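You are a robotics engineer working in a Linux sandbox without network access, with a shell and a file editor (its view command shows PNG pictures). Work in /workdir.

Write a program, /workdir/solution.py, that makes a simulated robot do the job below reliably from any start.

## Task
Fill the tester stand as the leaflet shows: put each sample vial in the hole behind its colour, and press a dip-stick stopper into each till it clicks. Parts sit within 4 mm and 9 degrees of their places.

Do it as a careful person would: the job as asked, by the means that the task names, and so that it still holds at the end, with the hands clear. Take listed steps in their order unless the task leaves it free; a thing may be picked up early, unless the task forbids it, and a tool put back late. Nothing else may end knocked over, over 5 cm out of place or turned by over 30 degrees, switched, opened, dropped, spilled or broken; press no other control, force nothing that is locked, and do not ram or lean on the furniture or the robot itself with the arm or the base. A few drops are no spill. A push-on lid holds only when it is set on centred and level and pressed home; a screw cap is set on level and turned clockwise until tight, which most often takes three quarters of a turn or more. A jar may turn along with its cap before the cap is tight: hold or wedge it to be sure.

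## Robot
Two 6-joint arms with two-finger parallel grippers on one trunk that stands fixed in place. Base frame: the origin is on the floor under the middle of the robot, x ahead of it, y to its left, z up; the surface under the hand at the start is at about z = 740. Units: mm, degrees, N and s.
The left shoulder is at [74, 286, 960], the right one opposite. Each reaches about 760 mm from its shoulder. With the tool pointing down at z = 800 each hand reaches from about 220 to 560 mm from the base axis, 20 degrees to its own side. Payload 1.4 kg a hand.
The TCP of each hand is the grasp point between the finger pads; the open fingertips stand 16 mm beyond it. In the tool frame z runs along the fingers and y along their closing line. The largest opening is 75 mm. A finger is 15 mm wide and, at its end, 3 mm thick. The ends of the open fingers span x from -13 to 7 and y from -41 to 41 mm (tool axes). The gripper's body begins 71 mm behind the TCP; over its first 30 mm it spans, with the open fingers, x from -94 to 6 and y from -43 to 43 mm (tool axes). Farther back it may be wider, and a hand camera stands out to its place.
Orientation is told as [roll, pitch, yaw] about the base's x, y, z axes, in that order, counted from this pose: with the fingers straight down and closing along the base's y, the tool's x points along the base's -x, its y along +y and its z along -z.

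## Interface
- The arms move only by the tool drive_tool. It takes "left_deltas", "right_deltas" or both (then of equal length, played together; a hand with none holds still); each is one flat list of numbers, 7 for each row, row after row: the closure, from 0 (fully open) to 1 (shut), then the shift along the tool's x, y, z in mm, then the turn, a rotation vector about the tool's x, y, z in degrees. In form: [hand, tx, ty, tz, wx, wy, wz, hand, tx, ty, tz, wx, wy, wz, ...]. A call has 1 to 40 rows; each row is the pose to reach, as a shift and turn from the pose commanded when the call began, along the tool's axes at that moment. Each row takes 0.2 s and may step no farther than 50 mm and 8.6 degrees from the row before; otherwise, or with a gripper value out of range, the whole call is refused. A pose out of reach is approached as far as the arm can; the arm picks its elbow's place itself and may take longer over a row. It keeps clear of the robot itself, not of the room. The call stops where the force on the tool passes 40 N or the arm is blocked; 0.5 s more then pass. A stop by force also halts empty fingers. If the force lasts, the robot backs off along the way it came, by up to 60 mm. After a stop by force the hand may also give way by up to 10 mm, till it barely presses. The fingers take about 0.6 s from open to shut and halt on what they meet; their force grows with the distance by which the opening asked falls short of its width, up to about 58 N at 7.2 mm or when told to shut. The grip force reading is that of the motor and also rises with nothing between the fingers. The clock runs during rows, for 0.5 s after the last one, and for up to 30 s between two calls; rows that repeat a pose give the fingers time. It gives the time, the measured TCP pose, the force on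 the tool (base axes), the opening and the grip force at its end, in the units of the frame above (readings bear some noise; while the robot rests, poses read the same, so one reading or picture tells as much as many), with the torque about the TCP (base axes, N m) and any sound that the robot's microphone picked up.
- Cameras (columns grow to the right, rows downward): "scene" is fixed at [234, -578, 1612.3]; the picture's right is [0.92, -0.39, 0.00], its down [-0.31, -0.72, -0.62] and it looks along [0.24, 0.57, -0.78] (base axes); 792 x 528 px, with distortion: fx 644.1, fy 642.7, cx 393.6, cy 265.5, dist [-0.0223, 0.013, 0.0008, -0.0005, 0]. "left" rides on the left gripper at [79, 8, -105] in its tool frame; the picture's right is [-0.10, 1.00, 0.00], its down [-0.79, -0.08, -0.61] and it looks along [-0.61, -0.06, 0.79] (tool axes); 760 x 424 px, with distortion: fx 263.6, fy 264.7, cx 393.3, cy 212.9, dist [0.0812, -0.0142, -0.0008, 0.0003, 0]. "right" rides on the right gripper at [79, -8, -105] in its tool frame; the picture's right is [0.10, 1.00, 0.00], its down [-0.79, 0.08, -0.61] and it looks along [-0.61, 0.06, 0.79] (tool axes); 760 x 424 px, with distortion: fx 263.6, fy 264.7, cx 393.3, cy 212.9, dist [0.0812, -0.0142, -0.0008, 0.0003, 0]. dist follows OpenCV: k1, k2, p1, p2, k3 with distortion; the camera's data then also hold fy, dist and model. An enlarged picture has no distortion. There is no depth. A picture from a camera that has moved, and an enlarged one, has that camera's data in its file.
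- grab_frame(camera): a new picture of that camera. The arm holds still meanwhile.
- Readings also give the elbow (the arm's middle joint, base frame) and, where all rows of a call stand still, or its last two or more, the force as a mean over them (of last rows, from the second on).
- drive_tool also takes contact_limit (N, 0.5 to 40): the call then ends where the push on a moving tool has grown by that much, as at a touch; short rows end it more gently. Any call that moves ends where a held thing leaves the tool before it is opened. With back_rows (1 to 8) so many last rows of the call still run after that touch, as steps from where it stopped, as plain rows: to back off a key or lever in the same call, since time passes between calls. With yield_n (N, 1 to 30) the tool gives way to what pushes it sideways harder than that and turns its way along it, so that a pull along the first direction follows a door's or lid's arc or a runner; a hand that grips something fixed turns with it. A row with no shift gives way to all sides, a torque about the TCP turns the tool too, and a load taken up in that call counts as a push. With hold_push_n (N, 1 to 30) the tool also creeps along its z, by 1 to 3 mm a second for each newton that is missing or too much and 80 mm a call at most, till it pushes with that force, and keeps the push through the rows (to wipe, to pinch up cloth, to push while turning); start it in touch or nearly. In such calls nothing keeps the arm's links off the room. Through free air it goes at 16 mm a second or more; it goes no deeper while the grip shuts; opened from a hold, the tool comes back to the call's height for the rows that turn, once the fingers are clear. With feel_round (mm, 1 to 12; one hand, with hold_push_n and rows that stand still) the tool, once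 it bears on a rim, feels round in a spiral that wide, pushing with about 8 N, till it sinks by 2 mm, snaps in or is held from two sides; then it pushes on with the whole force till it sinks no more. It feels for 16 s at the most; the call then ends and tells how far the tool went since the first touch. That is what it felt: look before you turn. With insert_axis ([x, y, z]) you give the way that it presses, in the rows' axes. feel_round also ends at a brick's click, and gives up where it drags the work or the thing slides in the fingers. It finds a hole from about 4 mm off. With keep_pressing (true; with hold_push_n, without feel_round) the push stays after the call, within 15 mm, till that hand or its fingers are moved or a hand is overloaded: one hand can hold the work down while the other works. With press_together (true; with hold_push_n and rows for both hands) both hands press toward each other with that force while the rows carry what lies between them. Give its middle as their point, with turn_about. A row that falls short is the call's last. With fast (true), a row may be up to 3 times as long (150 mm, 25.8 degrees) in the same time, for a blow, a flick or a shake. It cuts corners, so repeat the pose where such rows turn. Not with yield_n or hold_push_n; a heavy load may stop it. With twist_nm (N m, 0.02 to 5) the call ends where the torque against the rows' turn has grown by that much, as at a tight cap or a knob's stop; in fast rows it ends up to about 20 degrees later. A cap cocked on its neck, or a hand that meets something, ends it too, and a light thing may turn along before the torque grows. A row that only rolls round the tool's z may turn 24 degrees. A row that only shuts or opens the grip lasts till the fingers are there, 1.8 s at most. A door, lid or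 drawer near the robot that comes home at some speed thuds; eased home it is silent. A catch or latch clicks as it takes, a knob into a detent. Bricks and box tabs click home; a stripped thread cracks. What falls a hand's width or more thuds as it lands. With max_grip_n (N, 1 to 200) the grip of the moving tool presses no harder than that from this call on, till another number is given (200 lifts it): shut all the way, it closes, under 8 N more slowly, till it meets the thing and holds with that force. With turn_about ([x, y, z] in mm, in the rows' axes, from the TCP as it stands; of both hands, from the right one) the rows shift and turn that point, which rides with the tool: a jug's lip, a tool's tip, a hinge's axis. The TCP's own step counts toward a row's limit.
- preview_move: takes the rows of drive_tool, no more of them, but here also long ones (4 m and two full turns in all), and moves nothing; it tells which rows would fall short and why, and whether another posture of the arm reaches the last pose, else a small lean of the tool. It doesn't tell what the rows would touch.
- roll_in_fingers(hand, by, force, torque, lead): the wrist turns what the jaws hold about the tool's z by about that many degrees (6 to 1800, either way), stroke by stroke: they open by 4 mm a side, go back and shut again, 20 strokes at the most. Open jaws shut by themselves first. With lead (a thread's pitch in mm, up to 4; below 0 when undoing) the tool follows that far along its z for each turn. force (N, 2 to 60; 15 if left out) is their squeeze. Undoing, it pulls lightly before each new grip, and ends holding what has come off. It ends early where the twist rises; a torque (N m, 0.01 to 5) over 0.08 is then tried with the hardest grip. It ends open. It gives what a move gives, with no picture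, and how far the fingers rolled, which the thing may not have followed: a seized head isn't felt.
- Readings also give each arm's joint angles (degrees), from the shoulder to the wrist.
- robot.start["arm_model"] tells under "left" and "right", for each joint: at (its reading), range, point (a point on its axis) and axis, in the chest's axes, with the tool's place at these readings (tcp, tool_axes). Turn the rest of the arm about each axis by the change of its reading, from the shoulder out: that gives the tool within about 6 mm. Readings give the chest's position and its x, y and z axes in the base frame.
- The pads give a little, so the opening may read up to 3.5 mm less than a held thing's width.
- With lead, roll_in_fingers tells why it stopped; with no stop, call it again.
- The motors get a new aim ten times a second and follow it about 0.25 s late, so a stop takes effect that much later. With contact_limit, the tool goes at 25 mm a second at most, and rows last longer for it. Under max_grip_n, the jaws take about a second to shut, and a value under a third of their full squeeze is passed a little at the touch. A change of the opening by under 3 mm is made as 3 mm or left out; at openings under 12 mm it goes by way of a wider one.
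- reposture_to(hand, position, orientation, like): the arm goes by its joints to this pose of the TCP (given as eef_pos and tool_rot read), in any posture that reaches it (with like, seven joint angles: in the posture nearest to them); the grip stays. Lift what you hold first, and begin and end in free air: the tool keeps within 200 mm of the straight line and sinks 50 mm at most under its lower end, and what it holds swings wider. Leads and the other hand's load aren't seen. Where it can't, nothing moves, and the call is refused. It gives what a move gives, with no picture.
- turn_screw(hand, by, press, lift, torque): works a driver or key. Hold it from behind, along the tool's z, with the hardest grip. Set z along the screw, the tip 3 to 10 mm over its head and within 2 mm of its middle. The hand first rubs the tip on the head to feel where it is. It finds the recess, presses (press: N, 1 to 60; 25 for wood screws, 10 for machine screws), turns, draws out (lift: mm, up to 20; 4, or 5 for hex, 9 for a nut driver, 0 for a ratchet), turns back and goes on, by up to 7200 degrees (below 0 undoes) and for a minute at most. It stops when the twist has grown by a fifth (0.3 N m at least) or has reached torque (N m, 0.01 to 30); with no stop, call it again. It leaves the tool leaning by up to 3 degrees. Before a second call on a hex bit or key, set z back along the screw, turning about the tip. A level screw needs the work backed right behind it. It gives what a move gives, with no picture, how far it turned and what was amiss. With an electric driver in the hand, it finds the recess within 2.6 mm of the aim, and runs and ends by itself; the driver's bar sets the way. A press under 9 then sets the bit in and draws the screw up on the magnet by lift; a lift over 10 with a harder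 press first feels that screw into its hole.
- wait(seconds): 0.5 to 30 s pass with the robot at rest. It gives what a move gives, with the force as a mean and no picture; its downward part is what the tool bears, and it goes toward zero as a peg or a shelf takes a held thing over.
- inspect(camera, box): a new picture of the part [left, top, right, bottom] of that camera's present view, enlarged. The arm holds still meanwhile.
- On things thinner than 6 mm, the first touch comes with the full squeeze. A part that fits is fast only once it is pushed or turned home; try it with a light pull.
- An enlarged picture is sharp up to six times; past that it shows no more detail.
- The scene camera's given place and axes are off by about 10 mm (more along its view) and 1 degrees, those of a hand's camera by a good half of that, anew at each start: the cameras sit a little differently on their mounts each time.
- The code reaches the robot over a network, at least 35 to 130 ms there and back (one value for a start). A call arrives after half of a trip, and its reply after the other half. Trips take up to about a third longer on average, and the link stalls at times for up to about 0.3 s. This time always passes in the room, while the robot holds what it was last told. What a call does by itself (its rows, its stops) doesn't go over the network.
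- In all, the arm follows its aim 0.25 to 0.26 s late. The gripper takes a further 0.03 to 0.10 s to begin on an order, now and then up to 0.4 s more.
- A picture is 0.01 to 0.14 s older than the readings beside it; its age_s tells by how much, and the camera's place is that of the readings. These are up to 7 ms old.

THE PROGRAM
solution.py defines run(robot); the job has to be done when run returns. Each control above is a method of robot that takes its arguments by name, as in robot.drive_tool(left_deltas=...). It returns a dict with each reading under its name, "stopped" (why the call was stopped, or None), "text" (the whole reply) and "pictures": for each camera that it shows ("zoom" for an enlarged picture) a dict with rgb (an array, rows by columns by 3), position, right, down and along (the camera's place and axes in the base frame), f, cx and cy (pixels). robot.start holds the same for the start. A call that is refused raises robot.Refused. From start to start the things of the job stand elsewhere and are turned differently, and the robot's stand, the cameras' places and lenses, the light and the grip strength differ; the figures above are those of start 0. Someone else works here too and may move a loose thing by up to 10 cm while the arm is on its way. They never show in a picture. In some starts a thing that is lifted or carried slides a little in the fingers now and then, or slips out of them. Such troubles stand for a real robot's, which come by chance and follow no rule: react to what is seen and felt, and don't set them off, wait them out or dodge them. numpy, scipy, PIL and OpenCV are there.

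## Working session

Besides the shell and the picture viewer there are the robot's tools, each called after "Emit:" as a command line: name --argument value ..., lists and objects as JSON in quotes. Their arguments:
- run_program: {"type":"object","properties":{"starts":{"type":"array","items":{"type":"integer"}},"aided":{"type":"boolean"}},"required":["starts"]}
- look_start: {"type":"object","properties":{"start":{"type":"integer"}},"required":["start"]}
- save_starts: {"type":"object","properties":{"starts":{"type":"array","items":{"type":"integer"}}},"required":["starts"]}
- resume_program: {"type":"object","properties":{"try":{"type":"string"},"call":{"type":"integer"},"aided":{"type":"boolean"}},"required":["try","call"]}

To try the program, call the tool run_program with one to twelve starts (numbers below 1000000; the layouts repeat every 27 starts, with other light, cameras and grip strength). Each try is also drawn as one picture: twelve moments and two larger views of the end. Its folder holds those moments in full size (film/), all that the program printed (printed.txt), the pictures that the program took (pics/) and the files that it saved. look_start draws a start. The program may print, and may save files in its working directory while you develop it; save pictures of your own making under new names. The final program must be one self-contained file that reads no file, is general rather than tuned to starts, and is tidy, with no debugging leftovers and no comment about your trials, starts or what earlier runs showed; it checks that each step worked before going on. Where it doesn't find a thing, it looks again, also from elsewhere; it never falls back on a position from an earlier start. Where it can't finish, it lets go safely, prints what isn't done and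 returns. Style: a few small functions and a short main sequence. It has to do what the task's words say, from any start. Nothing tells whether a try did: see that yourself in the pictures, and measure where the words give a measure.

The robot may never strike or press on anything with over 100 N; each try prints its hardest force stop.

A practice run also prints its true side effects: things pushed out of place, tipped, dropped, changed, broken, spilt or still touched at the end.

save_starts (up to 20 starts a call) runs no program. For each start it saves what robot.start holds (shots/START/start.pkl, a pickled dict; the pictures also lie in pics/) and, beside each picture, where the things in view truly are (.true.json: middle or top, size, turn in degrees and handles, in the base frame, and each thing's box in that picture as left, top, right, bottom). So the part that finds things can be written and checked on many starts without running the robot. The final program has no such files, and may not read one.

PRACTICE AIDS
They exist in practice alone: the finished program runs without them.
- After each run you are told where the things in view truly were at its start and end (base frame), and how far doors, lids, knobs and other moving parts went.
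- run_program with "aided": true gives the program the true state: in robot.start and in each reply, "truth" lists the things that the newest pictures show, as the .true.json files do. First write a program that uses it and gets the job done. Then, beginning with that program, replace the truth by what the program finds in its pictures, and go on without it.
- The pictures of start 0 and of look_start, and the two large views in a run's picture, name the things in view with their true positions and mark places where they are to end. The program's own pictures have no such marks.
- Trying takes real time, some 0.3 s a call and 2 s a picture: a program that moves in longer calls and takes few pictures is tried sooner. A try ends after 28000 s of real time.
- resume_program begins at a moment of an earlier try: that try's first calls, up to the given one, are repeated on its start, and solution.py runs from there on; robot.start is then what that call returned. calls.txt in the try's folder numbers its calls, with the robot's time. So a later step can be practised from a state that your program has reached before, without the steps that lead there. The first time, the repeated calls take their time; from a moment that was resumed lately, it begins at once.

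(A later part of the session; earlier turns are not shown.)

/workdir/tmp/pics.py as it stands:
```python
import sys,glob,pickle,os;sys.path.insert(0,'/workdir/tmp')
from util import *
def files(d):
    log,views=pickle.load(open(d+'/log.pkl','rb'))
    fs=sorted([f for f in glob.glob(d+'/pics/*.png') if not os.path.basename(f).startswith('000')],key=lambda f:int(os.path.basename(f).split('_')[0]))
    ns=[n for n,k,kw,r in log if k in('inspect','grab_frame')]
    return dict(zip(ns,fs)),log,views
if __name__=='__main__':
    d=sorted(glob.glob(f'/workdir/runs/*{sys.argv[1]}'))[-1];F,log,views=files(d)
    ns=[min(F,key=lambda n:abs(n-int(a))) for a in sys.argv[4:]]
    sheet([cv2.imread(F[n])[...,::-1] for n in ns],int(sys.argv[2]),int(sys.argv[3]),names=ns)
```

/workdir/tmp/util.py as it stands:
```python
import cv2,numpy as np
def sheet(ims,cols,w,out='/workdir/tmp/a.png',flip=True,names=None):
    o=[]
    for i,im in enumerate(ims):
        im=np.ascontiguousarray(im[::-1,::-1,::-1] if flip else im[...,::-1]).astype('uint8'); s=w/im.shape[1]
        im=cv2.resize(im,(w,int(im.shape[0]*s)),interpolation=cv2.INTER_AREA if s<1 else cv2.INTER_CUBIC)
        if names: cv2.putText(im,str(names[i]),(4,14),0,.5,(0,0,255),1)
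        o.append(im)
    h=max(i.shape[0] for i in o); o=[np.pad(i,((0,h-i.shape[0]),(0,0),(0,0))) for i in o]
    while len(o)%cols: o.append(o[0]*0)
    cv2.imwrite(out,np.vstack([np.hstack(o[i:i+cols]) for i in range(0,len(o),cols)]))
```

View /workdir/runs/056_start395293/film.png

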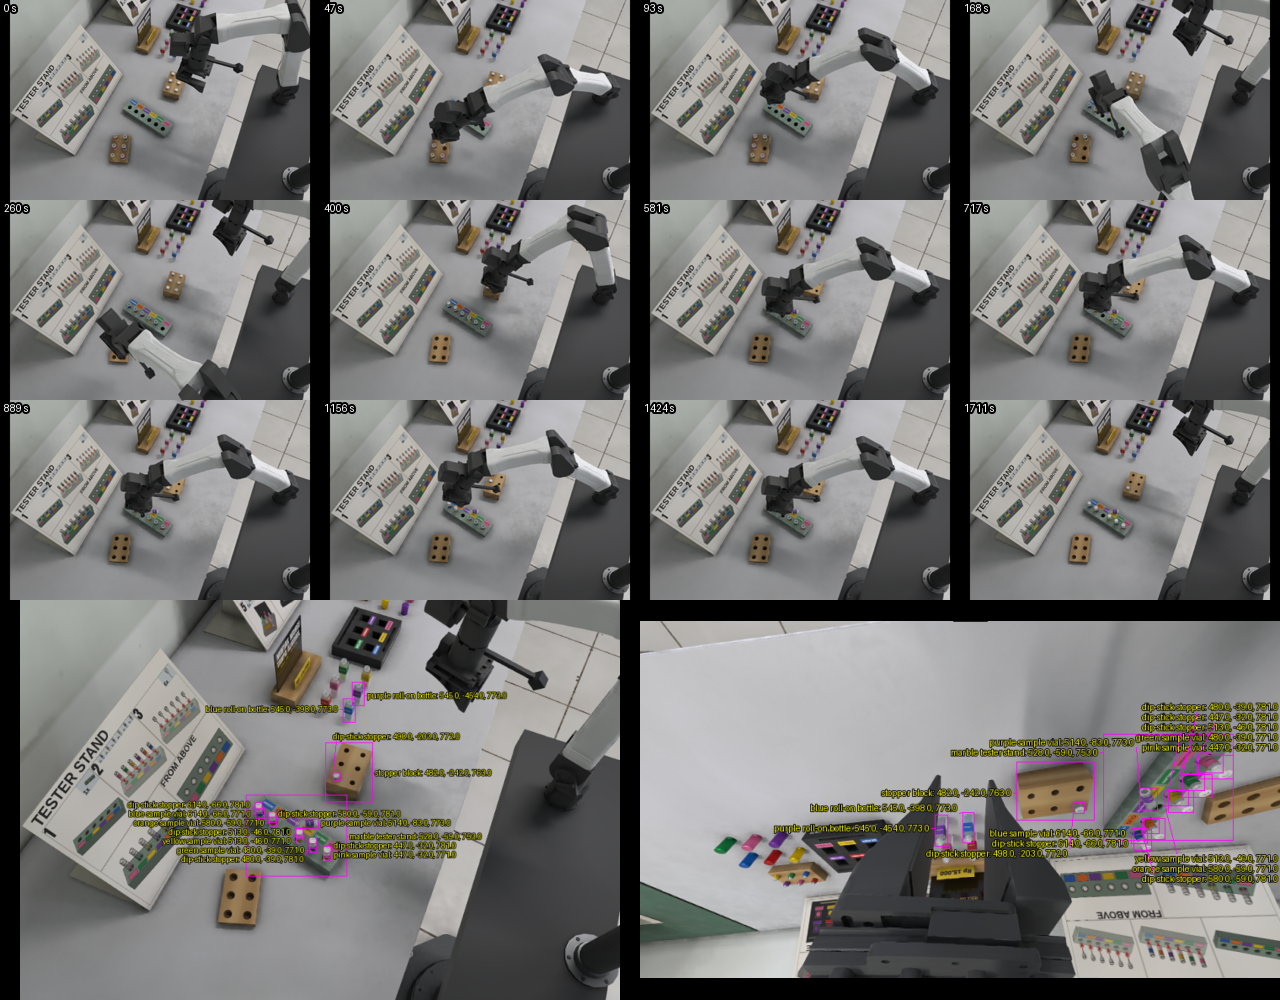

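```bash
cd /workdir && sed -n 420,900p solution.py
```

```text
    hull = ring(RADIUS + 0.5, -3) + ring(RADIUS + 0.5, HEAD) + ring(1, -STEM)
    doubt, trust, proud = 2.5, 0.0, 4.2

    def measure(self, view):
        """Its pose in the hand, from the near rim of its head and the end of its stick."""
        def colours(*place):
            return sample(smooth, view.project(apply(pose, np.stack(np.broadcast_arrays(*place), -1))))

        def step(a, b):
            return norm(gaussian_filter1d(a - b, 1.5, axis=1), axis=2) / np.median(a[:, :50])

        def slipped(roll, tilt, slide):
            return turn_about(UP * self.middle, [roll, tilt, 0]) @ frame(UP * slide)

        pose, smooth = view.hand @ self.pose, cv2.GaussianBlur(view.rgb, (0, 0), 1.2)
        ys, zs = np.arange(-3, 3.1, 0.5), np.arange(HEAD - 8, HEAD + 5, 0.1)[:, None]
        xs = -np.sqrt(RADIUS ** 2 - ys ** 2)
        rim = zs[(colours(xs, ys, zs - 0.7) - colours(xs, ys, zs + 0.7)).sum((1, 2)).argmax(), 0]
        zs = -np.arange(12, 56, 0.25)
        ys = np.array([y + slope * zs for y in np.arange(-1, 1.1, 0.2) for slope in np.arange(-0.08, 0.08, 0.005)])
        sides = np.sqrt(np.prod([step(colours(0, ys + 0.6 * k, zs), colours(0, ys + 1.35 * k, zs))
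                                 for k in (-1, 1)], 0))
        stick = np.minimum(sides[:, :80], 0.3).sum(1).argmax()
        core = np.mean([colours(0, ys + k, zs) for k in (-0.3, 0, 0.3)], 0)
        breaks = np.pad(step(core[:, :-4], core[:, 4:])[stick], 2)
        end = 40 + np.cumsum((np.minimum(sides[stick] / 0.09, 2) - 1 - 200 * np.maximum(breaks - 0.1, 0))[42:]).argmax()
        end += breaks[end:end + 8].argmax()
        seen = view.project(apply(pose, [[-RADIUS, 0, rim + 0.3], [0, ys[stick, end], zs[end]]]))
        marks = [[-RADIUS, 0, HEAD], [-1, 0, -STEM]]
        slip = least_squares(lambda s: (view.project(apply(pose @ slipped(*s), marks)) - seen).ravel(), np.zeros(3))
        return self.pose @ slipped(*slip.x)


class Stand:
    name, size = "tester stand", (216, 64, 26)
    seats = [np.array([34 * (i - 2.5), 10.0, 8.0]) for i in range(6)]
    labels = [np.array([seat[0], -18.0, 26.0]) for seat in seats]

    def __init__(self):
        self.pose = None
        self.filled = set()
        self.drawn = np.zeros(2)      # how far the hands have slid it

    def marks(self):
        marks = []
        for i, (x, y, _) in enumerate(self.seats):
            marks += [(x - 7, -18, 26, COLOURS[i], 1), (x + 7, -18, 26, COLOURS[i], 1),
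                      (x + 17, y, 26, "marble", 0.3), (x, 26, 26, "marble", 0.3),
                      (x, y, 34, COLOURS[i], 1) if i in self.filled else (x, y, 26, "dark", 1)]
        return marks

    def edges(self, eye):
        edges = box_outline(self.size, eye, contrast("marble", "grey"))
        for i, seat in enumerate(self.seats):
            label, change = self.labels[i], contrast(COLOURS[i], "marble")
            for out, along in ((9 * AXES[1], 14.5 * AXES[0]), (14.5 * AXES[0], 9 * AXES[1])):
                for side in (out, -out):
                    edges += line(label + side - along, label + side + along, side, change)
            if i in self.filled:
                edges += band_edges(seat, eye, COLOURS[i])[::2]
            else:
                edges += arc(np.append(seat[:2], 23.8), 7.6, seat - eye, 0, contrast("dark", "marble"))
        return unhidden(edges, eye, [self.seats[i] + UP * VIAL_LENGTH for i in self.filled])


class Block:
    """A wooden block with six holes for vials or for stoppers."""

    def __init__(self, kind, height, seat_height, bore, shades):
        self.kind, self.name, self.size, self.pose = kind, f"{kind.name} block", (110, 72, height), None
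        self.seats = [np.array([38.0 * i, 19.0 * j, seat_height]) for j in (-1, 1) for i in (-1, 0, 1)]
        self.holes = [np.append(seat[:2], height) for seat in self.seats]
        self.bore, self.shades, self.parts = bore, list(shades), dict(enumerate(shades))
        self.owed = list(COLOURS)     # the holes of the stand that still lack a part of this kind

    def marks(self):
        top = self.size[2]
        marks = [(*(seat + UP * self.kind.middle), self.kind.shade, len(self.shades) / 3) for seat in self.seats]
        marks += [(x, y, z, "wood", 0.5) for x in (-50, -19, 19, 50) for y in (-31, 0, 31) for z in (3, top)]
        beside = [(x, y) for x in (-50, 0, 50) for y in (-44, 44)] + [(x, y) for x in (-63, 63) for y in (-25, 25)]
        return marks + [(x, y, z, "wood", -0.5) for x, y in beside for z in (3, top)]

    def edges(self, eye):
        def against_wood(edge):
            spot = eye + (edge[:3] - eye) * (self.size[2] - eye[2]) / (edge[2] - eye[2])
            return all(abs(spot[:2]) < np.array(self.size[:2]) / 2 - 1)

        edges = box_outline(self.size, eye, contrast("wood", "grey"))
        for i, hole in enumerate(self.holes):
            if i not in self.parts:
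                edges += arc(hole, self.bore, eye - hole, 0, [0, 0, 0, -1], 14)
        for i, shade in self.parts.items():
            if shade == "white":
                edges += filter(against_wood, head_edges(self.seats[i], eye))
            else:
                edges += band_edges(self.seats[i], eye, shade)
        return unhidden(edges, eye, [self.seats[i] + UP * self.kind.top for i in self.parts])

    def take_stock(self, view, pose):
        """Work out which seat each of the remaining parts stands on, if on any."""
        eye = view.eye(pose)
        fronts = [np.array(arc(seat + UP * self.kind.middle, RADIUS, eye - seat, 0, []))[2:-2] for seat in self.seats]

        def cover(mask, front):
            return sample(mask, view.project(apply(pose, front[:, :3]))).sum() if len(front) else 0

        scores = np.array([[cover(view.mask(shade), front) for shade in self.shades] for front in fronts])
        pairs = dict(zip(*linear_sum_assignment(scores, maximize=True)))
        self.parts = {}
        for i, j in pairs.items():
            in_sight = unhidden(fronts[i], eye, [self.seats[k] + UP * self.kind.top for k in pairs if k != i])
            if scores[i, j] >= 0.3 * (cover(view.free, in_sight) - 2):
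                self.parts[int(i)] = self.shades[j]


# ---------------------------------------------------------------- an arm

def leaning(lean):
    """The hand with its fingertips at the origin, pointing down and by so many degrees along x."""
    return frame(axes=turn([0, -lean, 0]) @ DOWN) @ frame(-TIP)


class Arm:
    """Moves one hand and looks through its camera, with the readings' errors taken out."""

    def __init__(self, robot, side):
        self.robot, self.side, self.reply = robot, side, robot.start
        self.shoulder = np.add(robot.start["arm_model"][side]["point"][0], robot.start["chest position"])
        self.shoulder[2] = robot.start["chest position"][2]
        self.read = self.read_pose()
        self.aim = self.read.copy()
        self.closure = 0.0
        self.held, self.clicked = None, False
        self.trim = np.zeros(3)
        picture = robot.start["pictures"][side]
        self.cast = colour_cast(picture)
        self.mount = inv(self.read) @ camera_pose(picture)
        self.lens = self.mount.copy()     # the camera, as measured against the fingertips
        self.slant = np.eye(4)            # the true hand in the frame of the one that is read

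    def reading(self, name):
        return np.array(self.reply[f"{self.side}_{name}"], float)

    def read_pose(self):
        axes = Rotation.from_euler("xyz", self.reading("tool_rot"), degrees=True).as_matrix()
        return frame(self.reading("eef_pos"), axes @ DOWN)

    @property
    def pose(self):
        return self.read @ self.slant

    @property
    def tip(self):
        return apply(self.pose, TIP)

    def stretch(self, point):
        return norm((point - self.shoulder)[:2])

    def slack(self, pose):
        """How much farther the arm could stretch with the hand at this pose."""
        wrist = apply(pose @ inv(self.slant), WRIST)
        return 498 - np.hypot(self.stretch(wrist) - 20, wrist[2] - self.shoulder[2])

    def spare(self, *points, lean=MOST_LEAN):
        """The reach to spare when working over the farthest of some points."""
        return self.slack(self.over(np.append(max(points, key=self.stretch)[:2], 835), lean))

    def lean_for(self, *points):
        """The least lean of the hand with which it can work over all these points."""
        return next((lean for lean in range(25, 48) if self.spare(*points, lean=lean) > 0), 48)

    def facing(self, point):
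        """An upright pose at a point, its x axis pointing away from the shoulder."""
        return frame(point, turn(UP * heading(point - self.shoulder)))

    def over(self, point, lean):
        """The hand's pose with the fingertips at a point, leaning away from the shoulder."""
        return self.facing(point) @ leaning(lean)

    def drive(self, poses, **options):
        """Send the hand through poses as they are read, a row or more to each."""
        path = []
        for start, end in zip([self.aim] + poses, poses):
            count = 1 + int(max(np.divide(gap(start, end), (45, 8))))
            path += [between(start, end, (k + 1) / count) for k in range(count)]
        while path:
            steps = [inv(self.aim) @ pose for pose in path[:40]]
            rows = [float(x) for step in steps for x in (self.closure, *step[:3, 3], *turn_of(step[:3, :3]))]
            self.reply = self.robot.drive_tool(**{f"{self.side}_deltas": rows}, **options)
            self.read, self.aim, path = self.read_pose(), path[:40][-1], path[40:]
            heard = str(self.reply.get("heard"))
            self.clicked = "snap" in heard or (self.clicked and "pop" not in heard)
            if self.reply["stopped"] or "out of reach" in self.reply["text"]:
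                self.aim, path = self.read, []

    def move(self, goal, pace=28.0):
        """Go straight to a pose, easing in and out; pace is the mean step of a row in mm."""
        tip = apply(goal, TIP)
        for _ in range(15):
            if self.slack(goal) < -3:
                goal = turn_about(tip, -self.facing(tip)[:3, 1]) @ goal
        goal = frame(self.trim) @ goal @ inv(self.slant)
        way, twist = gap(self.aim, goal)
        count = 1 + int(max(way / pace, twist / 5, np.sqrt(way) / 2))
        shares = [s * s * (3 - 2 * s) for s in np.arange(1, count + 1) / count] + [1]
        self.drive([between(self.aim, goal, share) for share in shares])
        if tip[2] > CLEAR - 14 and max(np.divide(gap(self.aim, self.read), (16, 2.5))) > 1:
            self.aim = self.read      # so far off in free air, the robot has taken another aim

    def miss(self, goal, point=TIP):
        """By how much a point that rides with the hand is off its place."""
        return apply(self.pose, point) - apply(goal, point)

    def ease(self, goal, point=TIP):
        """Go slowly to a pose in free air, and learn what the soft joints fall short by."""
        self.move(goal, 12)
        if self.miss(goal, point)[2] > 7.5:
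            raise Trouble("something is in the way")
        self.trim = 0.9 * self.trim - 0.3 * np.clip(self.miss(goal, point), -4, 4)

    def nudge(self, shift):
        """Shift slowly by so much away from the shoulder, to the left and up."""
        self.move(frame(self.facing(self.tip)[:3, :3] @ shift) @ self.pose, 5)

    def rise(self):
        for height in (CLEAR - 38, CLEAR):
            if self.tip[2] < height - 14:
                self.move(raised(self.pose, height - self.tip[2]), 10)

    def park(self):
        self.rise()
        self.move(self.over(self.shoulder + [230, self.shoulder[1] / 5, -10], 5))

    def straining(self, pose, force):
        """The aim at which the soft joints push with a force while the hand is held at a pose."""
        model = self.robot.start["arm_model"][self.side]
        tip, chain, bend = apply(self.read, TIP), frame(self.reply["chest position"]), np.eye(4)
        for point, axis, at, angle, stiffness in zip(model["point"], model["axis"], model["at"],
                                                     self.reading("joint angles"), STIFFNESS):
            pivot, way = apply(chain, point), chain[:3, :3] @ axis
            bend = bend @ turn_about(pivot, way * np.degrees(way @ np.cross(tip - pivot, force) / stiffness))
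            chain = chain @ turn_about(np.array(point), np.multiply(axis, angle - at))
        return pose @ inv(self.read) @ bend @ self.read

    def grip(self, force):
        self.closure = 1.0
        self.drive([self.aim] * 3, max_grip_n=force)

    def release(self, opening=AJAR):
        """Open the fingers where the hand is, and take all strain off the joints."""
        self.closure = 1 - opening / 75
        self.drive([self.read] * 3)

    def look(self, point=None, zoom=1.0):
        """A view of the hand's camera: all of it, or enlarged round a point."""
        if point is None:
            picture = self.robot.grab_frame(camera=self.side)["pictures"][self.side]
        else:
            whole = self.robot.start["pictures"][self.side]
            size = np.array(whole["rgb"].shape[1::-1])
            local = apply(inv(self.pose @ self.lens), point)
            pixel = local[:2] / max(local[2], 1) * whole["f"] + [whole["cx"], whole["cy"]]
            corner = np.clip(pixel - size / zoom / 2, 0, size - size / zoom)
            box = [int(x) for x in (*corner, *(corner + size / zoom))]
            picture = self.robot.inspect(camera=self.side, box=box)["pictures"]["zoom"]
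        self.read = camera_pose(picture) @ inv(self.mount)
        return View(picture, self.cast, self.pose @ self.lens, self.pose, self.reading("width"))

    def look_past(self, point=None, zoom=1.0):
        """A view that leaves out what the held part hides."""
        view = self.look(point, zoom)
        if self.held:
            view.hide(apply(view.hand @ self.held.pose, self.held.hull))
        return view

    def measure_lens(self, views):
        """Find the camera's true place from the open fingertips, which are dark in every view."""
        sight = TIP - self.lens[:3, 3]
        onward = np.cross(AXES[1], sight) / norm(sight[::2])
        ys, steps = np.arange(-65, 65, 0.1), np.arange(-35, 25, 0.1)
        plane = TIP + ys[None, :, None] * AXES[1] + steps[:, None, None] * onward
        greys = [sample(view.hsv[2], view.project(apply(view.hand, plane))) for view in views]
        dark = np.all([(grey < np.mean(np.percentile(grey[grey > 0], [5, 70]))) & (grey > 0) for grey in greys], 0)
        labels = cv2.connectedComponents(cv2.morphologyEx(np.uint8(dark), cv2.MORPH_OPEN, np.ones((9, 9))))[1]
        tips = []
        for half in (ys < 0, ys > 0):
            rows, columns = np.nonzero(labels == 1 + np.bincount(labels[:120, half].ravel(), minlength=2)[1:].argmax())
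            if not len(rows) or not 15 < np.ptp(columns[rows > rows.max() - 15]) < 60:
                return False
            tips.append((ys[columns[rows > rows.max() - 8]].mean(), steps[rows.max()]))
        (y, step), (apart, skew) = np.mean(tips, 0), np.subtract(tips[1], tips[0])
        if abs(skew) > 3 or not 60 < apart < 100:
            return False
        self.lens[:3, 3] = TIP - (sight + y * AXES[1] + step * onward) * (self.reading("width") + 3.2) / apart
        return True

    def level(self, pose, gain=1.0):
        """Learn the hand's slant from a thing that stands level; gives its corrected pose."""
        change = turn_about(self.pose[:3, 3], gain * righting(pose))
        self.slant = inv(self.read) @ change @ self.pose
        return change @ pose


# ---------------------------------------------------------------- finding things

def seat(thing, index, height=0.0):
    return apply(thing.pose, thing.seats[index] + UP * height)


def match(thing, view, pose, tilt=1.0):
    """Fit a thing from a rough guess; gives its pose and the share of its edges that bear it out."""
    if isinstance(thing, Block) and thing.pose is not None and pose[:3, 0] @ thing.pose[:3, 0] < 0:
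        pose = pose @ frame(axes=turn(UP * 180))
    for _ in range(3):
        if isinstance(thing, Block):
            thing.take_stock(view, pose)
        pose, quality = fit(view, pose, thing.edges, (30, 30, 15, tilt, tilt, 10))
    return pose, quality


def guesses(thing, view):
    """Where on the table a thing may be, the likeliest pose first."""
    poses = search(view, thing.marks(), [400, 0, TABLE], 400, range(0, 360, 5))
    fits = [match(thing, view, pose) for pose in poses]
    return [pose for pose, quality in sorted(fits, key=lambda found: -found[1])]


def lookouts(arm):
    """Take the hand from one high place to the next, and give the view from each."""
    arm.rise()
    for out, inward, lean in ((310, 30, 28), (240, 35, 10), (330, 52, 30), (330, 5, 28), (430, 30, 28), (220, 0, 5)):
        place = arm.shoulder + turn(-UP * inward * np.sign(arm.shoulder[1])) @ [out, 0, 0]
        arm.move(arm.over(place, lean))
        yield arm.look_past()


def find(arm, thing, tilt=1.0):
    for view in lookouts(arm):
        for guess in guesses(thing, view)[:3]:
            pose, quality = match(thing, arm.look_past(apply(guess, UP * 20), 2.8), guess, tilt)
            if quality > 0.78:
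                thing.pose = arm.level(pose)
                return
    raise Trouble(f"the {thing.name} was not found")


def track(thing, view):
    """Fit a thing that should be about where it was; other guesses are tried till one fits well."""
    def starts():
        yield thing.pose
        for share in (0, -0.07, 0.07):
            yield frame(share * (view.camera - thing.pose)[:3, 3]) @ fits[0][0]
        for guess in search(view, thing.marks(), thing.pose[:3, 3], 54, [heading(thing.pose[:3, 0])]):
            yield guess
            yield fits[-1][0]

    fits = []
    for start in starts():
        fits.append(fit(view, start, thing.edges, (20, 20, 15, 0.7, 0.7, 3)))
        if fits[-1][1] > 0.87:
            break
    return max(fits, key=lambda found: found[1])


def follow(arm, thing, index):
    """Measure a thing anew round one of its seats; gives the view."""
    view = arm.look_past(apply(thing.pose, [*thing.seats[index][:2] * 0.7, thing.size[2]]), 1.8)
    pose, quality = track(thing, view)
    shift, twist = gap(pose, thing.pose)
    if quality < 0.62 or twist > 15 or (shift > 20 and arm.tip[2] < CLEAR - 14):
        find(arm, thing)
        raise Trouble(f"the {thing.name} was not where it had been")
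    thing.pose = arm.level(pose)
    view.camera = arm.pose @ arm.lens
    return view


def find_leaning(arm, block):
    """Look from three sides for a stopper that leans by its block, and give it a seat there."""
    def head(eye):
        return head_edges(np.zeros(3), eye) + arc(UP * HEAD, RADIUS, eye, -1, np.zeros(4))

    views, found = [], []
    for side in (-80, 0, 80):
        arm.move(arm.over(apply(arm.facing(block.pose[:3, 3]), [-100, side, 150]), 30))
        views.append(arm.look(apply(block.pose, UP * 35), 2.3))
        block.pose = arm.level(pose := track(block, views[-1])[0])
        views[-1].camera = inv(pose) @ views[-1].camera
    shifts = lattice(*[np.arange(-12, 12, 1.2)] * 3)
    for middle in lattice(range(-84, 85, 24), range(-60, 61, 24), [block.size[2] - 6]):
        scores = np.min([sweep(view, frame(middle), head, shifts) for view in views], 0)
        scores *= np.any(abs(middle + shifts)[:, :2] > np.array(block.size[:2]) / 2, 1)
        found.append((scores.max(), middle + shifts[scores.argmax()]))
    score, place = max(found, key=lambda one: one[0])
    if score > 0.55:
        block.parts[len(block.seats)] = "white"
        block.seats.append(place)
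    return score > 0.55


def calibrate(arm, stand):
    """Measure the camera against the fingertips, then the hand's slant against the stand."""
    views = []
    for y, lean in ((340, 55), (270, 60), (200, 60), (130, 50), (240, 20), (340, 10), (120, 10)):
        arm.move(arm.over(np.array([330 + 2 * lean, np.sign(arm.shoulder[1]) * y, 930.0 + 2 * lean]), lean))
        views.append(arm.look(arm.tip, 2.6))
        if len(views) >= 3 and arm.measure_lens(views):
            return find(arm, stand, tilt=4)
    raise Trouble(f"the {arm.side} camera does not show its fingertips")


# ---------------------------------------------------------------- handling one part

def check_hold(arm):
    if arm.reading("width") < 9:
        arm.held = None
        raise Trouble("the part is not in the fingers")


def close_up(arm):
    check_hold(arm)
    return arm.look(arm.tip - UP * 13, 3.3)


def check_slip(arm):
    """See whether the held part has shifted; a shift has to show against other backgrounds too."""
    def apart(one, other):
        return norm(apply(one, UP * arm.held.end) - apply(other, UP * arm.held.end))

    poses, start = [arm.held.measure(close_up(arm))], arm.pose
    if apart(poses[0], arm.held.pose) > arm.held.doubt:
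        for shift in ((-70, 35, 10), (-100, 0, 20), (-70, -35, 10), (-25, 0, 5)):
            arm.move(frame(arm.facing(arm.tip)[:3, :3] @ shift) @ start)
            poses.append(arm.held.measure(close_up(arm)))
        arm.held.pose = min(poses, key=lambda pose: sum(apart(pose, other) for other in poses))
    else:
        arm.held.pose = between(arm.held.pose, poses[0], arm.held.trust)


def hover(arm, thing, index, goal, above, allowed):
    """Go to a height over the pose that goal() gives, and look again till the miss is small."""
    point = apply(arm.held.pose, UP * max(arm.held.end, -above)) if arm.held else TIP
    for _ in range(5):
        arm.ease(raised(goal(), above), point)
        follow(arm, thing, index)
        miss = arm.miss(raised(goal(), above), point)
        if norm(miss[:2] if above else miss) < allowed:
            return
    if norm(miss[:2] if above else miss) > 2 * allowed:
        raise Trouble(f"the hand did not get to its place over the {thing.name}")


def descend(arm, thing, index, goal, steps):
    """Look at a seat from a little way off, then come down over it by steps."""
    arm.rise()
    tip = apply(goal(), TIP)
    arm.move(frame(UP * (CLEAR - tip[2]) - 70 * arm.facing(tip)[:3, 0]) @ goal())
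    if arm.held:
        check_slip(arm)
    follow(arm, thing, index)
    if arm.slack(goal()) < -20 or 180 - norm(righting(goal())) > STEEPEST + 5:
        raise Trouble(f"the {thing.name} is out of reach")
    for step in steps:
        hover(arm, thing, index, goal, *step)


def reach_down(arm, thing, index, height, lean, opening, swing=0.0):
    """Bring the fingertips to a height over a seat; gives the seat's pose in the hand."""
    def place():
        return arm.facing(seat(thing, index)) @ frame(axes=turn(UP * swing))

    arm.rise()
    arm.closure = 1 - opening / 75
    descend(arm, thing, index, lambda: place() @ frame([-2, 0, height]) @ leaning(lean),
            ((36, 9), (20, 4), (8, 4), (0, 2) if opening else (1, 3)))
    return inv(arm.pose) @ place()


def take(arm, block, index, lean):
    """Grip a part. One that only leans is easily upset: it is snatched, with the hand clear of the block."""
    swing, squeeze = 0, 25
```

```bash
cd /workdir && sed -n 900,1290p solution.py
```

```text
    swing, squeeze = 0, 25
    if index >= len(block.holes):
        swing, squeeze = heading(apply(inv(arm.facing(seat(block, index))), block.pose[:3, 3])), 200
        lean = max(lean, 32)
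    pose = reach_down(arm, block, index, block.kind.grasp, lean, AJAR, np.clip(swing, -30, 30))
    arm.grip(squeeze)
    pose[1, 3] = 0
    del block.seats[len(block.holes):]
    arm.held, arm.clicked = block.kind(block.parts.pop(index), pose), False
    arm.nudge([3, 0, 14])         # the wrist lags as it rises, and would drag the block along
    check_hold(arm)


def lower(arm, thing, index, bias):
    """Lower the held part, upright, onto a seat, aiming a little beside it by a bias."""
    def goal():
        return arm.facing(seat(thing, index, height)) @ frame([*bias, 0]) @ inv(part.pose)

    part = arm.held
    height = part.seat if isinstance(thing, Stand) else 0
    descend(arm, thing, index, goal, part.steps)
    arm.move(frame(-arm.facing(arm.tip)[:3, 0] - 2.5 * UP) @ goal(), 4)
    miss = arm.miss(goal())
    check_hold(arm)
    if not arm.clicked and (norm(miss[:2]) > 6 or miss[2] > part.proud):
        raise Trouble(f"the {part.name} did not go in")


def press(arm):
    """Press the held stopper straight down, harder each time, till it has clicked and stays in."""
    start = arm.aim
    for force in (23, 27, 31):
        arm.grip(200)
        pushes = np.interp(range(21), (0, 9, 10, 20), (2, force, force, 3))
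        arm.drive([arm.straining(arm.read, -UP * push) for push in pushes])
        if arm.clicked:
            arm.release()
        if arm.clicked:
            return
        arm.drive([raised(start, 3)] * 2)
    raise Trouble("the stopper did not click")


def let_go(arm):
    if arm.reading("width") < AJAR - 3:
        arm.release()
    arm.held = None
    arm.rise()


def deliver(arm, thing, index):
    """Seat the held part and let go of it; after a miss, look and aim anew."""
    for bias in ((-0.5, 0), (0.8, 0), (-1.7, 0), (-0.5, 1), (-0.5, -1)):
        try:
            lower(arm, thing, index, bias)
            if isinstance(thing, Stand) and isinstance(arm.held, Stopper):
                press(arm)
            return let_go(arm)
        except Trouble as trouble:
            reason = trouble
            if not arm.held:
                break
    raise reason


def empty_hand(arm, block):
    """Return a held part to its block or, failing that, set it down on the table."""
    if arm.held:
        free, colour = set(range(len(block.holes))) - set(block.parts), arm.held.colour
        index = min(free, key=lambda hole: abs(arm.stretch(seat(block, hole)) - 400))
        with suppress(Trouble):
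            deliver(arm, block, index)
            block.parts[index] = colour
    if arm.held:
        arm.park()
        arm.move(raised(arm.pose, TABLE + 8 - apply(arm.pose @ arm.held.pose, UP * arm.held.end)[2]), 8)
        let_go(arm)


def sees_vial(arm, thing, index, colour):
    """Whether the vial of a colour stands in a hole, all the way down."""
    arm.rise()
    for side in (0, 50, -50):
        if side:
            arm.move(arm.over(apply(arm.facing(seat(thing, index)), [-70, side, 135]), 30))
        with suppress(Trouble):
            view, place = follow(arm, thing, index), frame(seat(thing, index))
            pose, quality = fit(view, place, band(colour), (1, 1, 5, 1, 1, 1))
            if quality > 0.4 and gap(place, pose)[0] < 5:
                return True
    return False


# ---------------------------------------------------------------- a vial that has fallen

def spots(view, colour, middle, reach):
    """The places, level with a middle, that show a patch of a colour the size of a band."""
    marks = [(*point, colour, weight) for radius, weight in ((4, 1), (20, -0.7)) for point in ring(radius, 0)]
    return [pose[:3, 3] for pose in search(view, marks, middle, reach, [0])]


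def sight_vial(view, colour, place, attitudes, *starts):
    """Fit a vial whose band is near a place; its glass tells which way round it lies."""
    fits, place = [], spots(view, colour, place, 40)[0]
    for pose in [frame(place, axes) @ frame(-UP * np.mean(BAND)) for axes in attitudes] + list(starts):
        for _ in range(2):
            pose, quality = fit(view, pose, band(colour), (15, 15, 15, 30, 30, 0.1), axes=pose[:3, :3])
        fits.append((pose, quality))
    shifts = lattice(*[(-0.6, 0, 0.6)] * 3)
    return max(fits, key=lambda found: found[1] + sweep(view, found[0], glass, shifts).max())


def patches(arm, colour, middle, stand):
    """The patches of a colour that lie within reach, but for its label on the stand."""
    for view in lookouts(arm):
        label = apply(track(stand, view)[0], stand.labels[COLOURS.index(colour)])
        for place in spots(view, colour, middle, 300):
            shown = sample(view.mask(colour), view.project(place + ring(4, 0))).mean()
            if shown > 0.2 and norm(place - label) > 20 and place[1] < SIDE and arm.spare(place, lean=36) > 0:
                yield place


def find_vial(arm, colour, middle, stand):
    """Look from three sides at one patch after another; gives the pose that most views agree on."""
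    attitudes = [turn(UP * yaw) @ turn([0, tilt, 0]) for tilt, yaw in lattice((20, 55, 90, 125), range(0, 360, 45))]
    for place in patches(arm, colour, middle, stand):
        fits = []
        for shift in ((-130, 0, 120), (-60, -110, 120), (-40, 0, 120)):
            arm.move(arm.over(apply(arm.facing(place), shift), arm.lean_for(place) - 15))
            fits.append(sight_vial(arm.look(place, 3.5), colour, place, attitudes))
        fits = [(pose, quality) for pose, quality in fits if quality > 0.85]
        if fits:
            return max(fits, key=lambda one: one[1] + sum(one[0][:3, 2] @ pose[:3, 2] for pose, _ in fits))[0]
    raise Trouble(f"the {colour} vial was not found")


def holding(angle):
    """The hand in the frame of a vial, its fingers at an angle to it."""
    return frame(UP * 37, turn([0, -angle, 0]) @ DOWN) @ frame(-PINCH)


def choose_hold(arm, vial):
    """The vial's pose, spun, and the angle to take it at: if it can be, one that lets it be stood up."""
    options = []
    for angle, spin in lattice((*range(-115, -45, 5), *range(15, 130, 5)), range(0, 360, 5)):
        pose = vial @ frame(axes=turn(UP * spin))
        hand = pose @ holding(angle)
        _, closing, fingers, _ = (inv(arm.facing(vial[:3, 3])) @ hand)[:3].T
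        swing, roll = abs(heading(np.cross(closing, UP))), abs(np.degrees(np.arcsin(closing[2])))
        lean = heading([-fingers[2], fingers @ np.cross(closing, UP)])
        room = arm.slack(raised(hand, 40)) > 0 and apply(hand, [WRIST, arm.lens[:3, 3]])[:, 1].max() < SIDE
        if room and swing < 100 and roll < 25 and -20 < lean < MOST_LEAN:
            cost = abs(angle - 30) / 2 if 0 < angle <= STEEPEST else 100
            options.append((cost + 0.2 * swing + roll + 0.3 * abs(lean - 10), pose, angle))
    if not options:
        raise Trouble("the fallen vial is out of reach")
    return min(options, key=lambda option: option[0])[1:]


def pick_up(arm, colour, pose, angle):
    """Come down on a loose vial by steps, looking at it after each, and lift it."""
    arm.closure = 1 - AJAR / 75
    arm.ease(raised(pose @ holding(angle), 125))
    for above in (75, 45, 25, 12, 4, 0, 0):
        arm.ease(raised(pose @ holding(angle), above))
        middle = apply(pose, UP * np.mean(BAND))
        seen, quality = sight_vial(arm.look(middle, 3), colour, middle, [pose[:3, :3]], pose)
        if quality < 0.5 or gap(pose, seen)[1] > 15:
            raise Trouble(f"the {colour} vial was lost from sight")
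        pose = seen
    arm.grip(25)
    arm.held = Vial(colour, inv(holding(angle)))
    arm.nudge([3, 0, 14])
    arm.park()
    check_hold(arm)


def lay_down(arm, angle):
    """Lay the held vial along the near edge of the table, where the hand can lean over its mouth."""
    pose = frame([*(arm.shoulder[:2] + [200, -40]), TABLE + RADIUS], np.c_[-UP, AXES[0], -AXES[1]])
    goal = pose @ frame(axes=turn(UP * 180 * (angle < 0))) @ holding(angle)
    for above in (130, 60, 25):
        arm.ease(raised(goal, above))
    for above in range(14, -17, -3):
        arm.move(raised(goal, above), 12)
        if arm.miss(raised(goal, above))[2] > 4:
            break
    let_go(arm)
    arm.park()
    return pose


def restore(arm, block, colour, stand):
    """Stand a fallen vial in its block again; one that lay flat takes a second, steeper hold."""
    pose, angle = choose_hold(arm, find_vial(arm, colour, apply(block.pose, UP * 25), stand))
    pick_up(arm, colour, pose, angle)
    if not 0 < angle <= STEEPEST:
        pick_up(arm, colour, lay_down(arm, angle), STEEPEST)
    block.parts = {index: shade for index, shade in block.parts.items() if shade != colour}
    empty_hand(arm, block)


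# ---------------------------------------------------------------- bringing the stand within reach

def touches(thing, pose, other, room=10):
    boxes = [(tuple(p[:2, 3]), (t.size[0] + room, t.size[1] + room), heading(p[:3, 0]))
             for t, p in ((thing, pose), (other, other.pose))]
    return cv2.rotatedRectangleIntersection(*boxes)[0] != cv2.INTERSECT_NONE


def towed(pose, handle, way):
    """Where the stand slides to when a point of it is drawn a short way."""
    lever = handle - pose[:3, 3]
    return frame(way) @ turn_about(handle, UP * np.degrees(np.cross(lever, way)[2] / (60 ** 2 + lever @ lever))) @ pose


def plan_tow(bench, good):
    """The shortest straight pull on one hole that gives the stand a good pose, clear of the blocks."""
    stand = bench.stand
    tows = [(arm, hole, turn(UP * angle)[:, 0], stand.pose) for hole in (2, 3, 1, 4, 0, 5) for arm in bench.arms
            for angle in range(0, 360, 10) if arm.spare(seat(stand, hole)) > 20]
    for length in range(5, 250, 5):
        tows = [(arm, hole, way, towed(pose, apply(pose, stand.seats[hole]), 5 * way)) for arm, hole, way, pose in tows]
        tows = [(arm, hole, way, pose) for arm, hole, way, pose in tows
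                if arm.spare(apply(pose, stand.seats[hole])) > 20 and gap(stand.pose, pose)[1] < 15
                and not any(touches(stand, pose, block) for block in bench.blocks)]
        for arm, hole, way, pose in tows:
            if good(pose):
                return arm, hole, way, length
    raise Trouble("the stand is out of reach and cannot be drawn nearer")


def measure_slide(arm, stand):
    before = stand.pose
    find(arm, stand)
    stand.drawn += (stand.pose - before)[:2, 3]


def tow(bench, good):
    """Slide the stand by the fingertips in an empty hole, or by a vial that stands in one."""
    stand, (arm, hole, way, length) = bench.stand, plan_tow(bench, good)
    call_on(bench, arm)
    lean = arm.lean_for(seat(stand, hole), seat(stand, hole) + way * length)
    height, opening = (Vial.grasp, AJAR) if hole in stand.filled else (12, 0)
    reach_down(arm, stand, hole, height, lean, opening)
    arm.grip(25)
    steps = [(0, 1), (0, 2)] + [(gone, 3) for gone in range(0, length + 6, 5)] + [(length, 2), (length, 1)]
    arm.drive([arm.straining(frame(way * gone) @ arm.read, (5 * way - 4 * UP) * k / 3) for gone, k in steps])
    arm.release(opening)
    measure_slide(arm, stand)


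def push_back(bench):
    """Push the stand toward where it first stood, with both fingertips on the face that suits best."""
    stand = bench.stand
    drawn = stand.drawn @ stand.pose[:2, :3]
    out = max([*AXES[:2], *-AXES[:2]], key=drawn.dot)
    start = frame(out * (np.divide(stand.size, 2) + 28) + UP * 13, turn(UP * heading(-out))) @ leaning(36)
    path = [frame(-out * (drawn @ out + extra)) @ start for extra in (20, 0)]
    arm = max(bench.arms, key=lambda arm: arm.slack(stand.pose @ path[0]))
    call_on(bench, arm)
    arm.release(44)
    descend(arm, stand, round(2.5 + 2.5 * out[0]), lambda: stand.pose @ start, ((60, 9), (36, 6), (20, 4)))
    arm.ease(stand.pose @ start)
    for pose in path:
        arm.move(stand.pose @ pose, 5)
    measure_slide(arm, stand)


# ---------------------------------------------------------------- the job

def call_on(bench, arm):
    """Get the other arm out of this one's way."""
    if bench.arm is not arm:
        bench.arm.park()
        bench.arm = arm


def survey(bench):
    """Measure each hand against the stand, and find the block on its side."""
    for arm, block in reversed(list(zip(bench.arms, bench.blocks))):
        call_on(bench, arm)
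        calibrate(arm, bench.stand)
        find(arm, block)


def choose(bench, block, shade, target):
    """The reach to spare, the arm and the seat in the block that make the easiest way to a target."""
    seats = [index for index in block.parts if block.parts[index] == shade]
    if not seats:
        raise Trouble(f"no {shade} {block.kind.name} was found")
    options = [(arm.spare(seat(block, index), target), arm, index)
               for arm in bench.arms for index in [k for k in seats if k >= len(block.holes)] or seats]
    return max(options, key=lambda option: (min(option[0], 10), option[1].spare(seat(block, option[2]))))


def fetch(bench, block, shade, hole):
    """Pick up the part for a hole, having drawn the stand nearer if no hand reaches both."""
    def spare(pose):
        return choose(bench, block, shade, apply(pose, stand.seats[hole]))[0]

    stand = bench.stand
    if spare(stand.pose) < 0:
        with suppress(Trouble):
            tow(bench, lambda pose: spare(pose) > 15)
    if spare(stand.pose) < -10:
        raise Trouble("the hole is out of reach")
    _, arm, index = choose(bench, block, shade, seat(stand, hole))
    call_on(bench, arm)
    take(arm, block, index, arm.lean_for(seat(block, index), seat(stand, hole)))


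@contextmanager
def attempt(bench, block, hole):
    """Tell of a step that did not work, and leave the hand empty for the next one."""
    bench.arm.clicked = False
    try:
        yield
    except Trouble as trouble:
        print(f"The {block.kind.name} for {COLOURS[hole]} is not in yet: {trouble}.")
        empty_hand(bench.arm, block)


def fill(bench, block, shade, hole):
    """Put one part in its place; after a mishap, take stock of its block and begin anew."""
    for again in range(5):
        with attempt(bench, block, hole):
            if again:
                find(bench.arm, block)
            fetch(bench, block, shade, hole)
            deliver(bench.arm, bench.stand, hole)
        if bench.arm.clicked if block.kind is Stopper else sees_vial(bench.arm, bench.stand, hole, shade):
            bench.stand.filled.add(hole)
            block.shades.remove(shade)
            block.owed.remove(COLOURS[hole])
            return
        if block.kind is Vial and shade not in block.parts.values():
            return


def place_vials(bench):
    """The far holes come first; a vial that has fallen waits till the others are out of the way."""
    arm, block = bench.arms[0], bench.blocks[0]
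    for hole in sorted(range(6), key=lambda hole: -arm.stretch(seat(bench.stand, hole))):
        fill(bench, block, COLOURS[hole], hole)
    for hole, colour in 4 * list(enumerate(COLOURS)):
        if colour in block.owed:
            with attempt(bench, block, hole):
                call_on(bench, arm)
                restore(arm, block, colour, bench.stand)
                fill(bench, block, colour, hole)


def place_stoppers(bench):
    """The far vials come first, but a leaning stopper, which sits askew in the hand, goes to the nearest."""
    arm, block = bench.arms[1], bench.blocks[1]
    call_on(bench, arm)
    find(arm, block)
    askew = len(block.parts) < len(block.shades) and find_leaning(arm, block)
    for hole in sorted(bench.stand.filled, key=lambda hole: arm.stretch(seat(bench.stand, hole)), reverse=not askew):
        fill(bench, block, "white", hole)


def return_stand(bench):
    """A stand that had to be drawn far goes back to its place."""
    for _ in range(3):
        if norm(bench.stand.drawn) > 40:
            with suppress(Trouble):
                push_back(bench)
    if norm(bench.stand.drawn) > 50:
        raise Trouble("the stand is not back in its place")


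def run(robot):
    arms = Arm(robot, "left"), Arm(robot, "right")
    blocks = Block(Vial, 16, 5, 8.4, COLOURS), Block(Stopper, 46, 46, 6.1, ["white"] * 6)
    bench = SimpleNamespace(arms=arms, arm=arms[0], stand=Stand(), blocks=blocks)
    try:
        survey(bench)
        place_vials(bench)
        place_stoppers(bench)
        return_stand(bench)
    except (Trouble, robot.Refused) as trouble:
        print(f"Stopped: {trouble}.")
    for arm in arms:
        arm.park()
    for block in blocks:
        if block.owed:
            print(f"Not done: no {block.kind.name} is in place for {', '.join(block.owed)}.")
```

```bash
cd /workdir && ls runs/056_start395293 runs/056_start395293/film; ls runs/056_start395293/pics | grep png | head -150 | tr '\n' ' '; sed -n 1,10p runs/056_start395293/calls.txt | cut -c1-200; cat tmp/mp.py
```

```text
runs/056_start395293:
calls.txt
film
film.png
pics
printed.txt
solution.py

runs/056_start395293/film:
00_0s.png
01_47s.png
02_93s.png
03_168s.png
04_260s.png
05_400s.png
06_581s.png
07_717s.png
08_889s.png
09_1156s.png
10_1424s.png
11_1711s.png
000_left.png 000_right.png 000_scene.png 003_zoom.png 006_zoom.png 008_zoom.png 011_right.png 012_zoom.png 014_right.png 015_zoom.png 019_zoom.png 021_zoom.png 024_zoom.png 026_left.png 027_zoom.png 029_left.png 030_zoom.png 035_zoom.png 037_zoom.png 039_zoom.png 042_zoom.png 044_zoom.png 051_zoom.png 054_zoom.png 056_zoom.png 058_zoom.png 061_zoom.png 062_zoom.png 064_zoom.png 066_zoom.png 069_zoom.png 071_zoom.png 077_zoom.png 078_zoom.png 081_zoom.png 083_zoom.png 085_zoom.png 092_zoom.png 093_zoom.png 095_zoom.png 097_zoom.png 1007_zoom.png 1008_zoom.png 100_zoom.png 1010_zoom.png 1012_zoom.png 1014_zoom.png 1016_zoom.png 1019_zoom.png 1021_zoom.png 1035_zoom.png 1036_zoom.png 1038_zoom.png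 1040_zoom.png 1042_zoom.png 1044_zoom.png 1046_zoom.png 1048_zoom.png 1054_right.png 1055_zoom.png 1056_zoom.png 1057_zoom.png 1059_right.png 1060_zoom.png 1062_zoom.png 1064_zoom.png 1066_zoom.png 1068_zoom.png 106_zoom.png 1070_zoom.png 1077_zoom.png 1079_zoom.png 1081_zoom.png 1083_zoom.png 1085_zoom.png 1086_zoom.png 1088_zoom.png 1090_zoom.png 1092_zoom.png 1094_zoom.png 109_right.png 1108_zoom.png 1109_zoom.png 110_zoom.png 1111_zoom.png 1113_zoom.png 1115_zoom.png 1117_zoom.png 112_zoom.png 1132_zoom.png 1133_zoom.png 1135_zoom.png 1137_zoom.png 1139_zoom.png 1141_zoom.png 1143_zoom.png 1145_zoom.png 1147_zoom.png 1161_zoom.png 1162_zoom.png 1164_zoom.png 1166_zoom.png 1168_zoom.png 116_zoom.png 1170_zoom.png 1185_zoom.png 1186_zoom.png 1188_zoom.png 1190_zoom.png 1192_zoom.png 1194_zoom.png 1196_zoom.png 119_zoom.png 1210_zoom.png 1211_zoom.png 1213_zoom.png 1215_zoom.png 1217_zoom.png 1219_zoom.png 121_zoom.png 1221_zoom.png 1223_zoom.png 1225_zoom.png 1231_zoom.png 1234_zoom.png 1236_zoom.png 1238_zoom.png 123_zoom.png 1240_zoom.png 1242_zoom.png 1248_zoom.png 1250_zoom.png 1252_zoom.png 1254_zoom.png 1256_zoom.png 1257_zoom.png 1259_zoom.png 125_zoom.png 1261_zoom.png 1263_zoom.png 1265_zoom.png 1273_zoom.png 1275_zoom.png 1277_zoom.png 1279_zoom.png 127_zoom.png 1281_zoom.png 1287_zoom.png 1288_zoom.png 1290_zoom.png 1 1.8 s drive_tool
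2 5.0 s drive_tool
3 5.0 s inspect
4 6.8 s drive_tool
5 6.9 s inspect
6 8.6 s drive_tool
7 8.7 s inspect
8 11.3 s drive_tool
9 11.4 s grab_frame
10 12.0 s inspect
import sys;sys.path.insert(0,'/workdir/tmp')
from pics import *
ims=[];names=[]
for a in sys.argv[4:]:
    s,ns=a.split(':');F,log,views=files(f'/workdir/runs/{sys.argv[1]}_start{s}')
    for n in ns.split(','):
        n=min(F,key=lambda k:abs(k-int(n)));ims.append(cv2.imread(F[n])[...,::-1]);names.append(f'{s}:{n}')
sheet(ims,int(sys.argv[2]),int(sys.argv[3]),names=names)
```

```bash
cd /workdir && cat tmp/pics.py; cat > tmp/mq.py <<'E'
import sys,glob,os;sys.path.insert(0,'/workdir/tmp')
from pics import *
d=sys.argv[1];a,b,st=map(int,sys.argv[4:7])
F={int(os.path.basename(f).split('_')[0]):f for f in glob.glob(f'/workdir/runs/{d}/pics/*.png')}
ks=[k for k in sorted(F) if a<=k<=b][::st]
sheet([cv2.imread(F[k])[...,::-1] for k in ks],int(sys.argv[2]),int(sys.argv[3]),names=[str(k) for k in ks])
E
python3 tmp/mq.py 056_start395293 6 320 77 200 2
```

```text
import sys,glob,pickle,os;sys.path.insert(0,'/workdir/tmp')
from util import *
def files(d):
    log,views=pickle.load(open(d+'/log.pkl','rb'))
    fs=sorted([f for f in glob.glob(d+'/pics/*.png') if not os.path.basename(f).startswith('000')],key=lambda f:int(os.path.basename(f).split('_')[0]))
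    ns=[n for n,k,kw,r in log if k in('inspect','grab_frame')]
    return dict(zip(ns,fs)),log,views
if __name__=='__main__':
    d=sorted(glob.glob(f'/workdir/runs/*{sys.argv[1]}'))[-1];F,log,views=files(d)
    ns=[min(F,key=lambda n:abs(n-int(a))) for a in sys.argv[4:]]
    sheet([cv2.imread(F[n])[...,::-1] for n in ns],int(sys.argv[2]),int(sys.argv[3]),names=ns)
```

View /workdir/tmp/a.png

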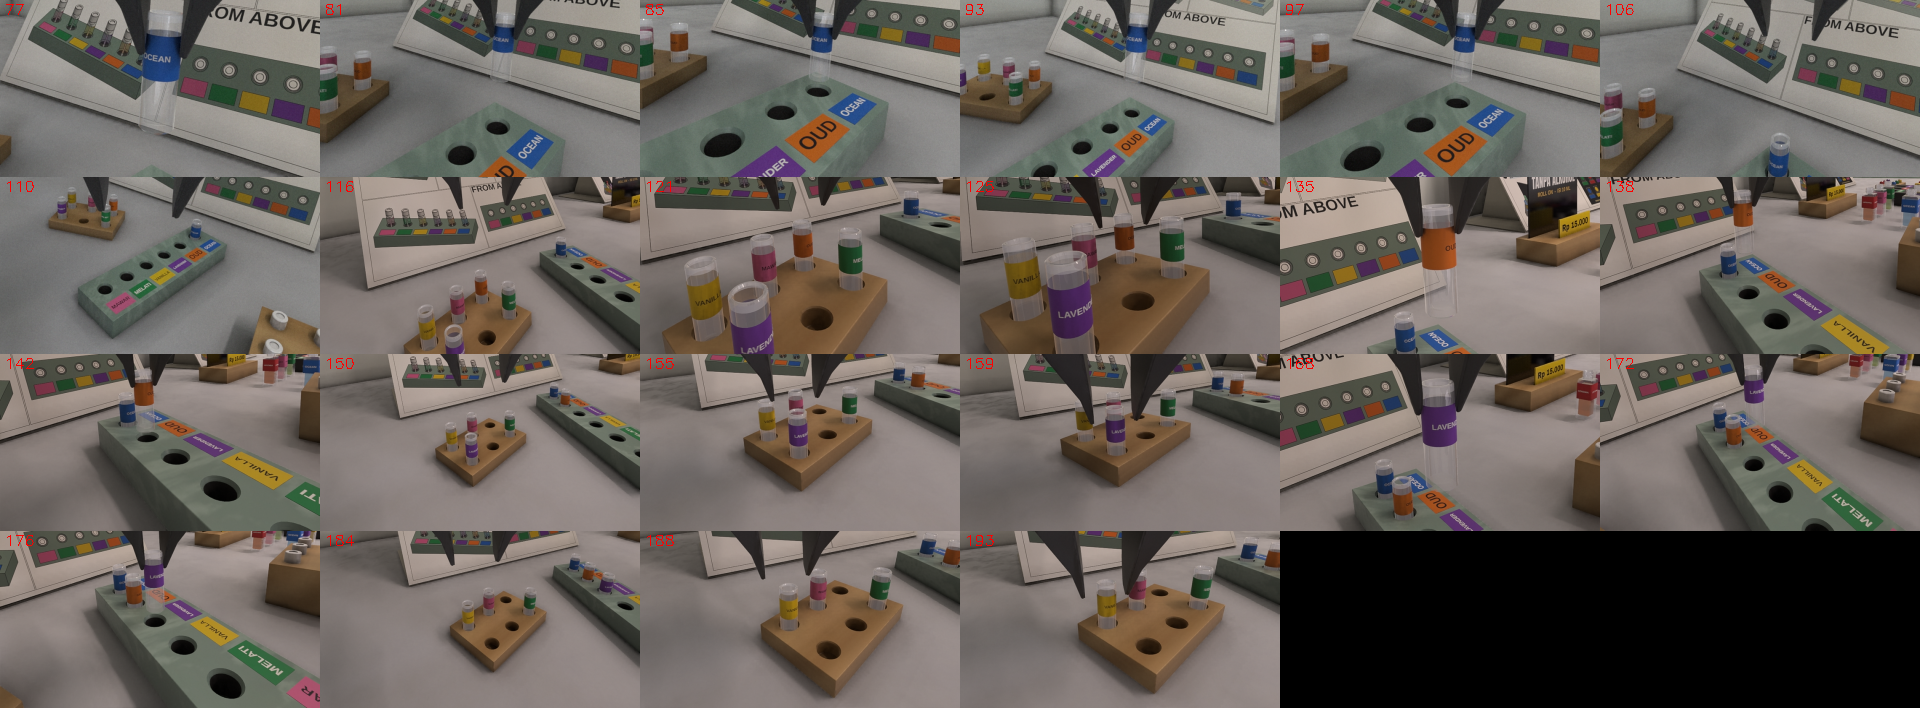

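```bash
cd /workdir && python3 tmp/mq.py 056_start395293 6 320 300 600 4
```

```text
(no output)
```

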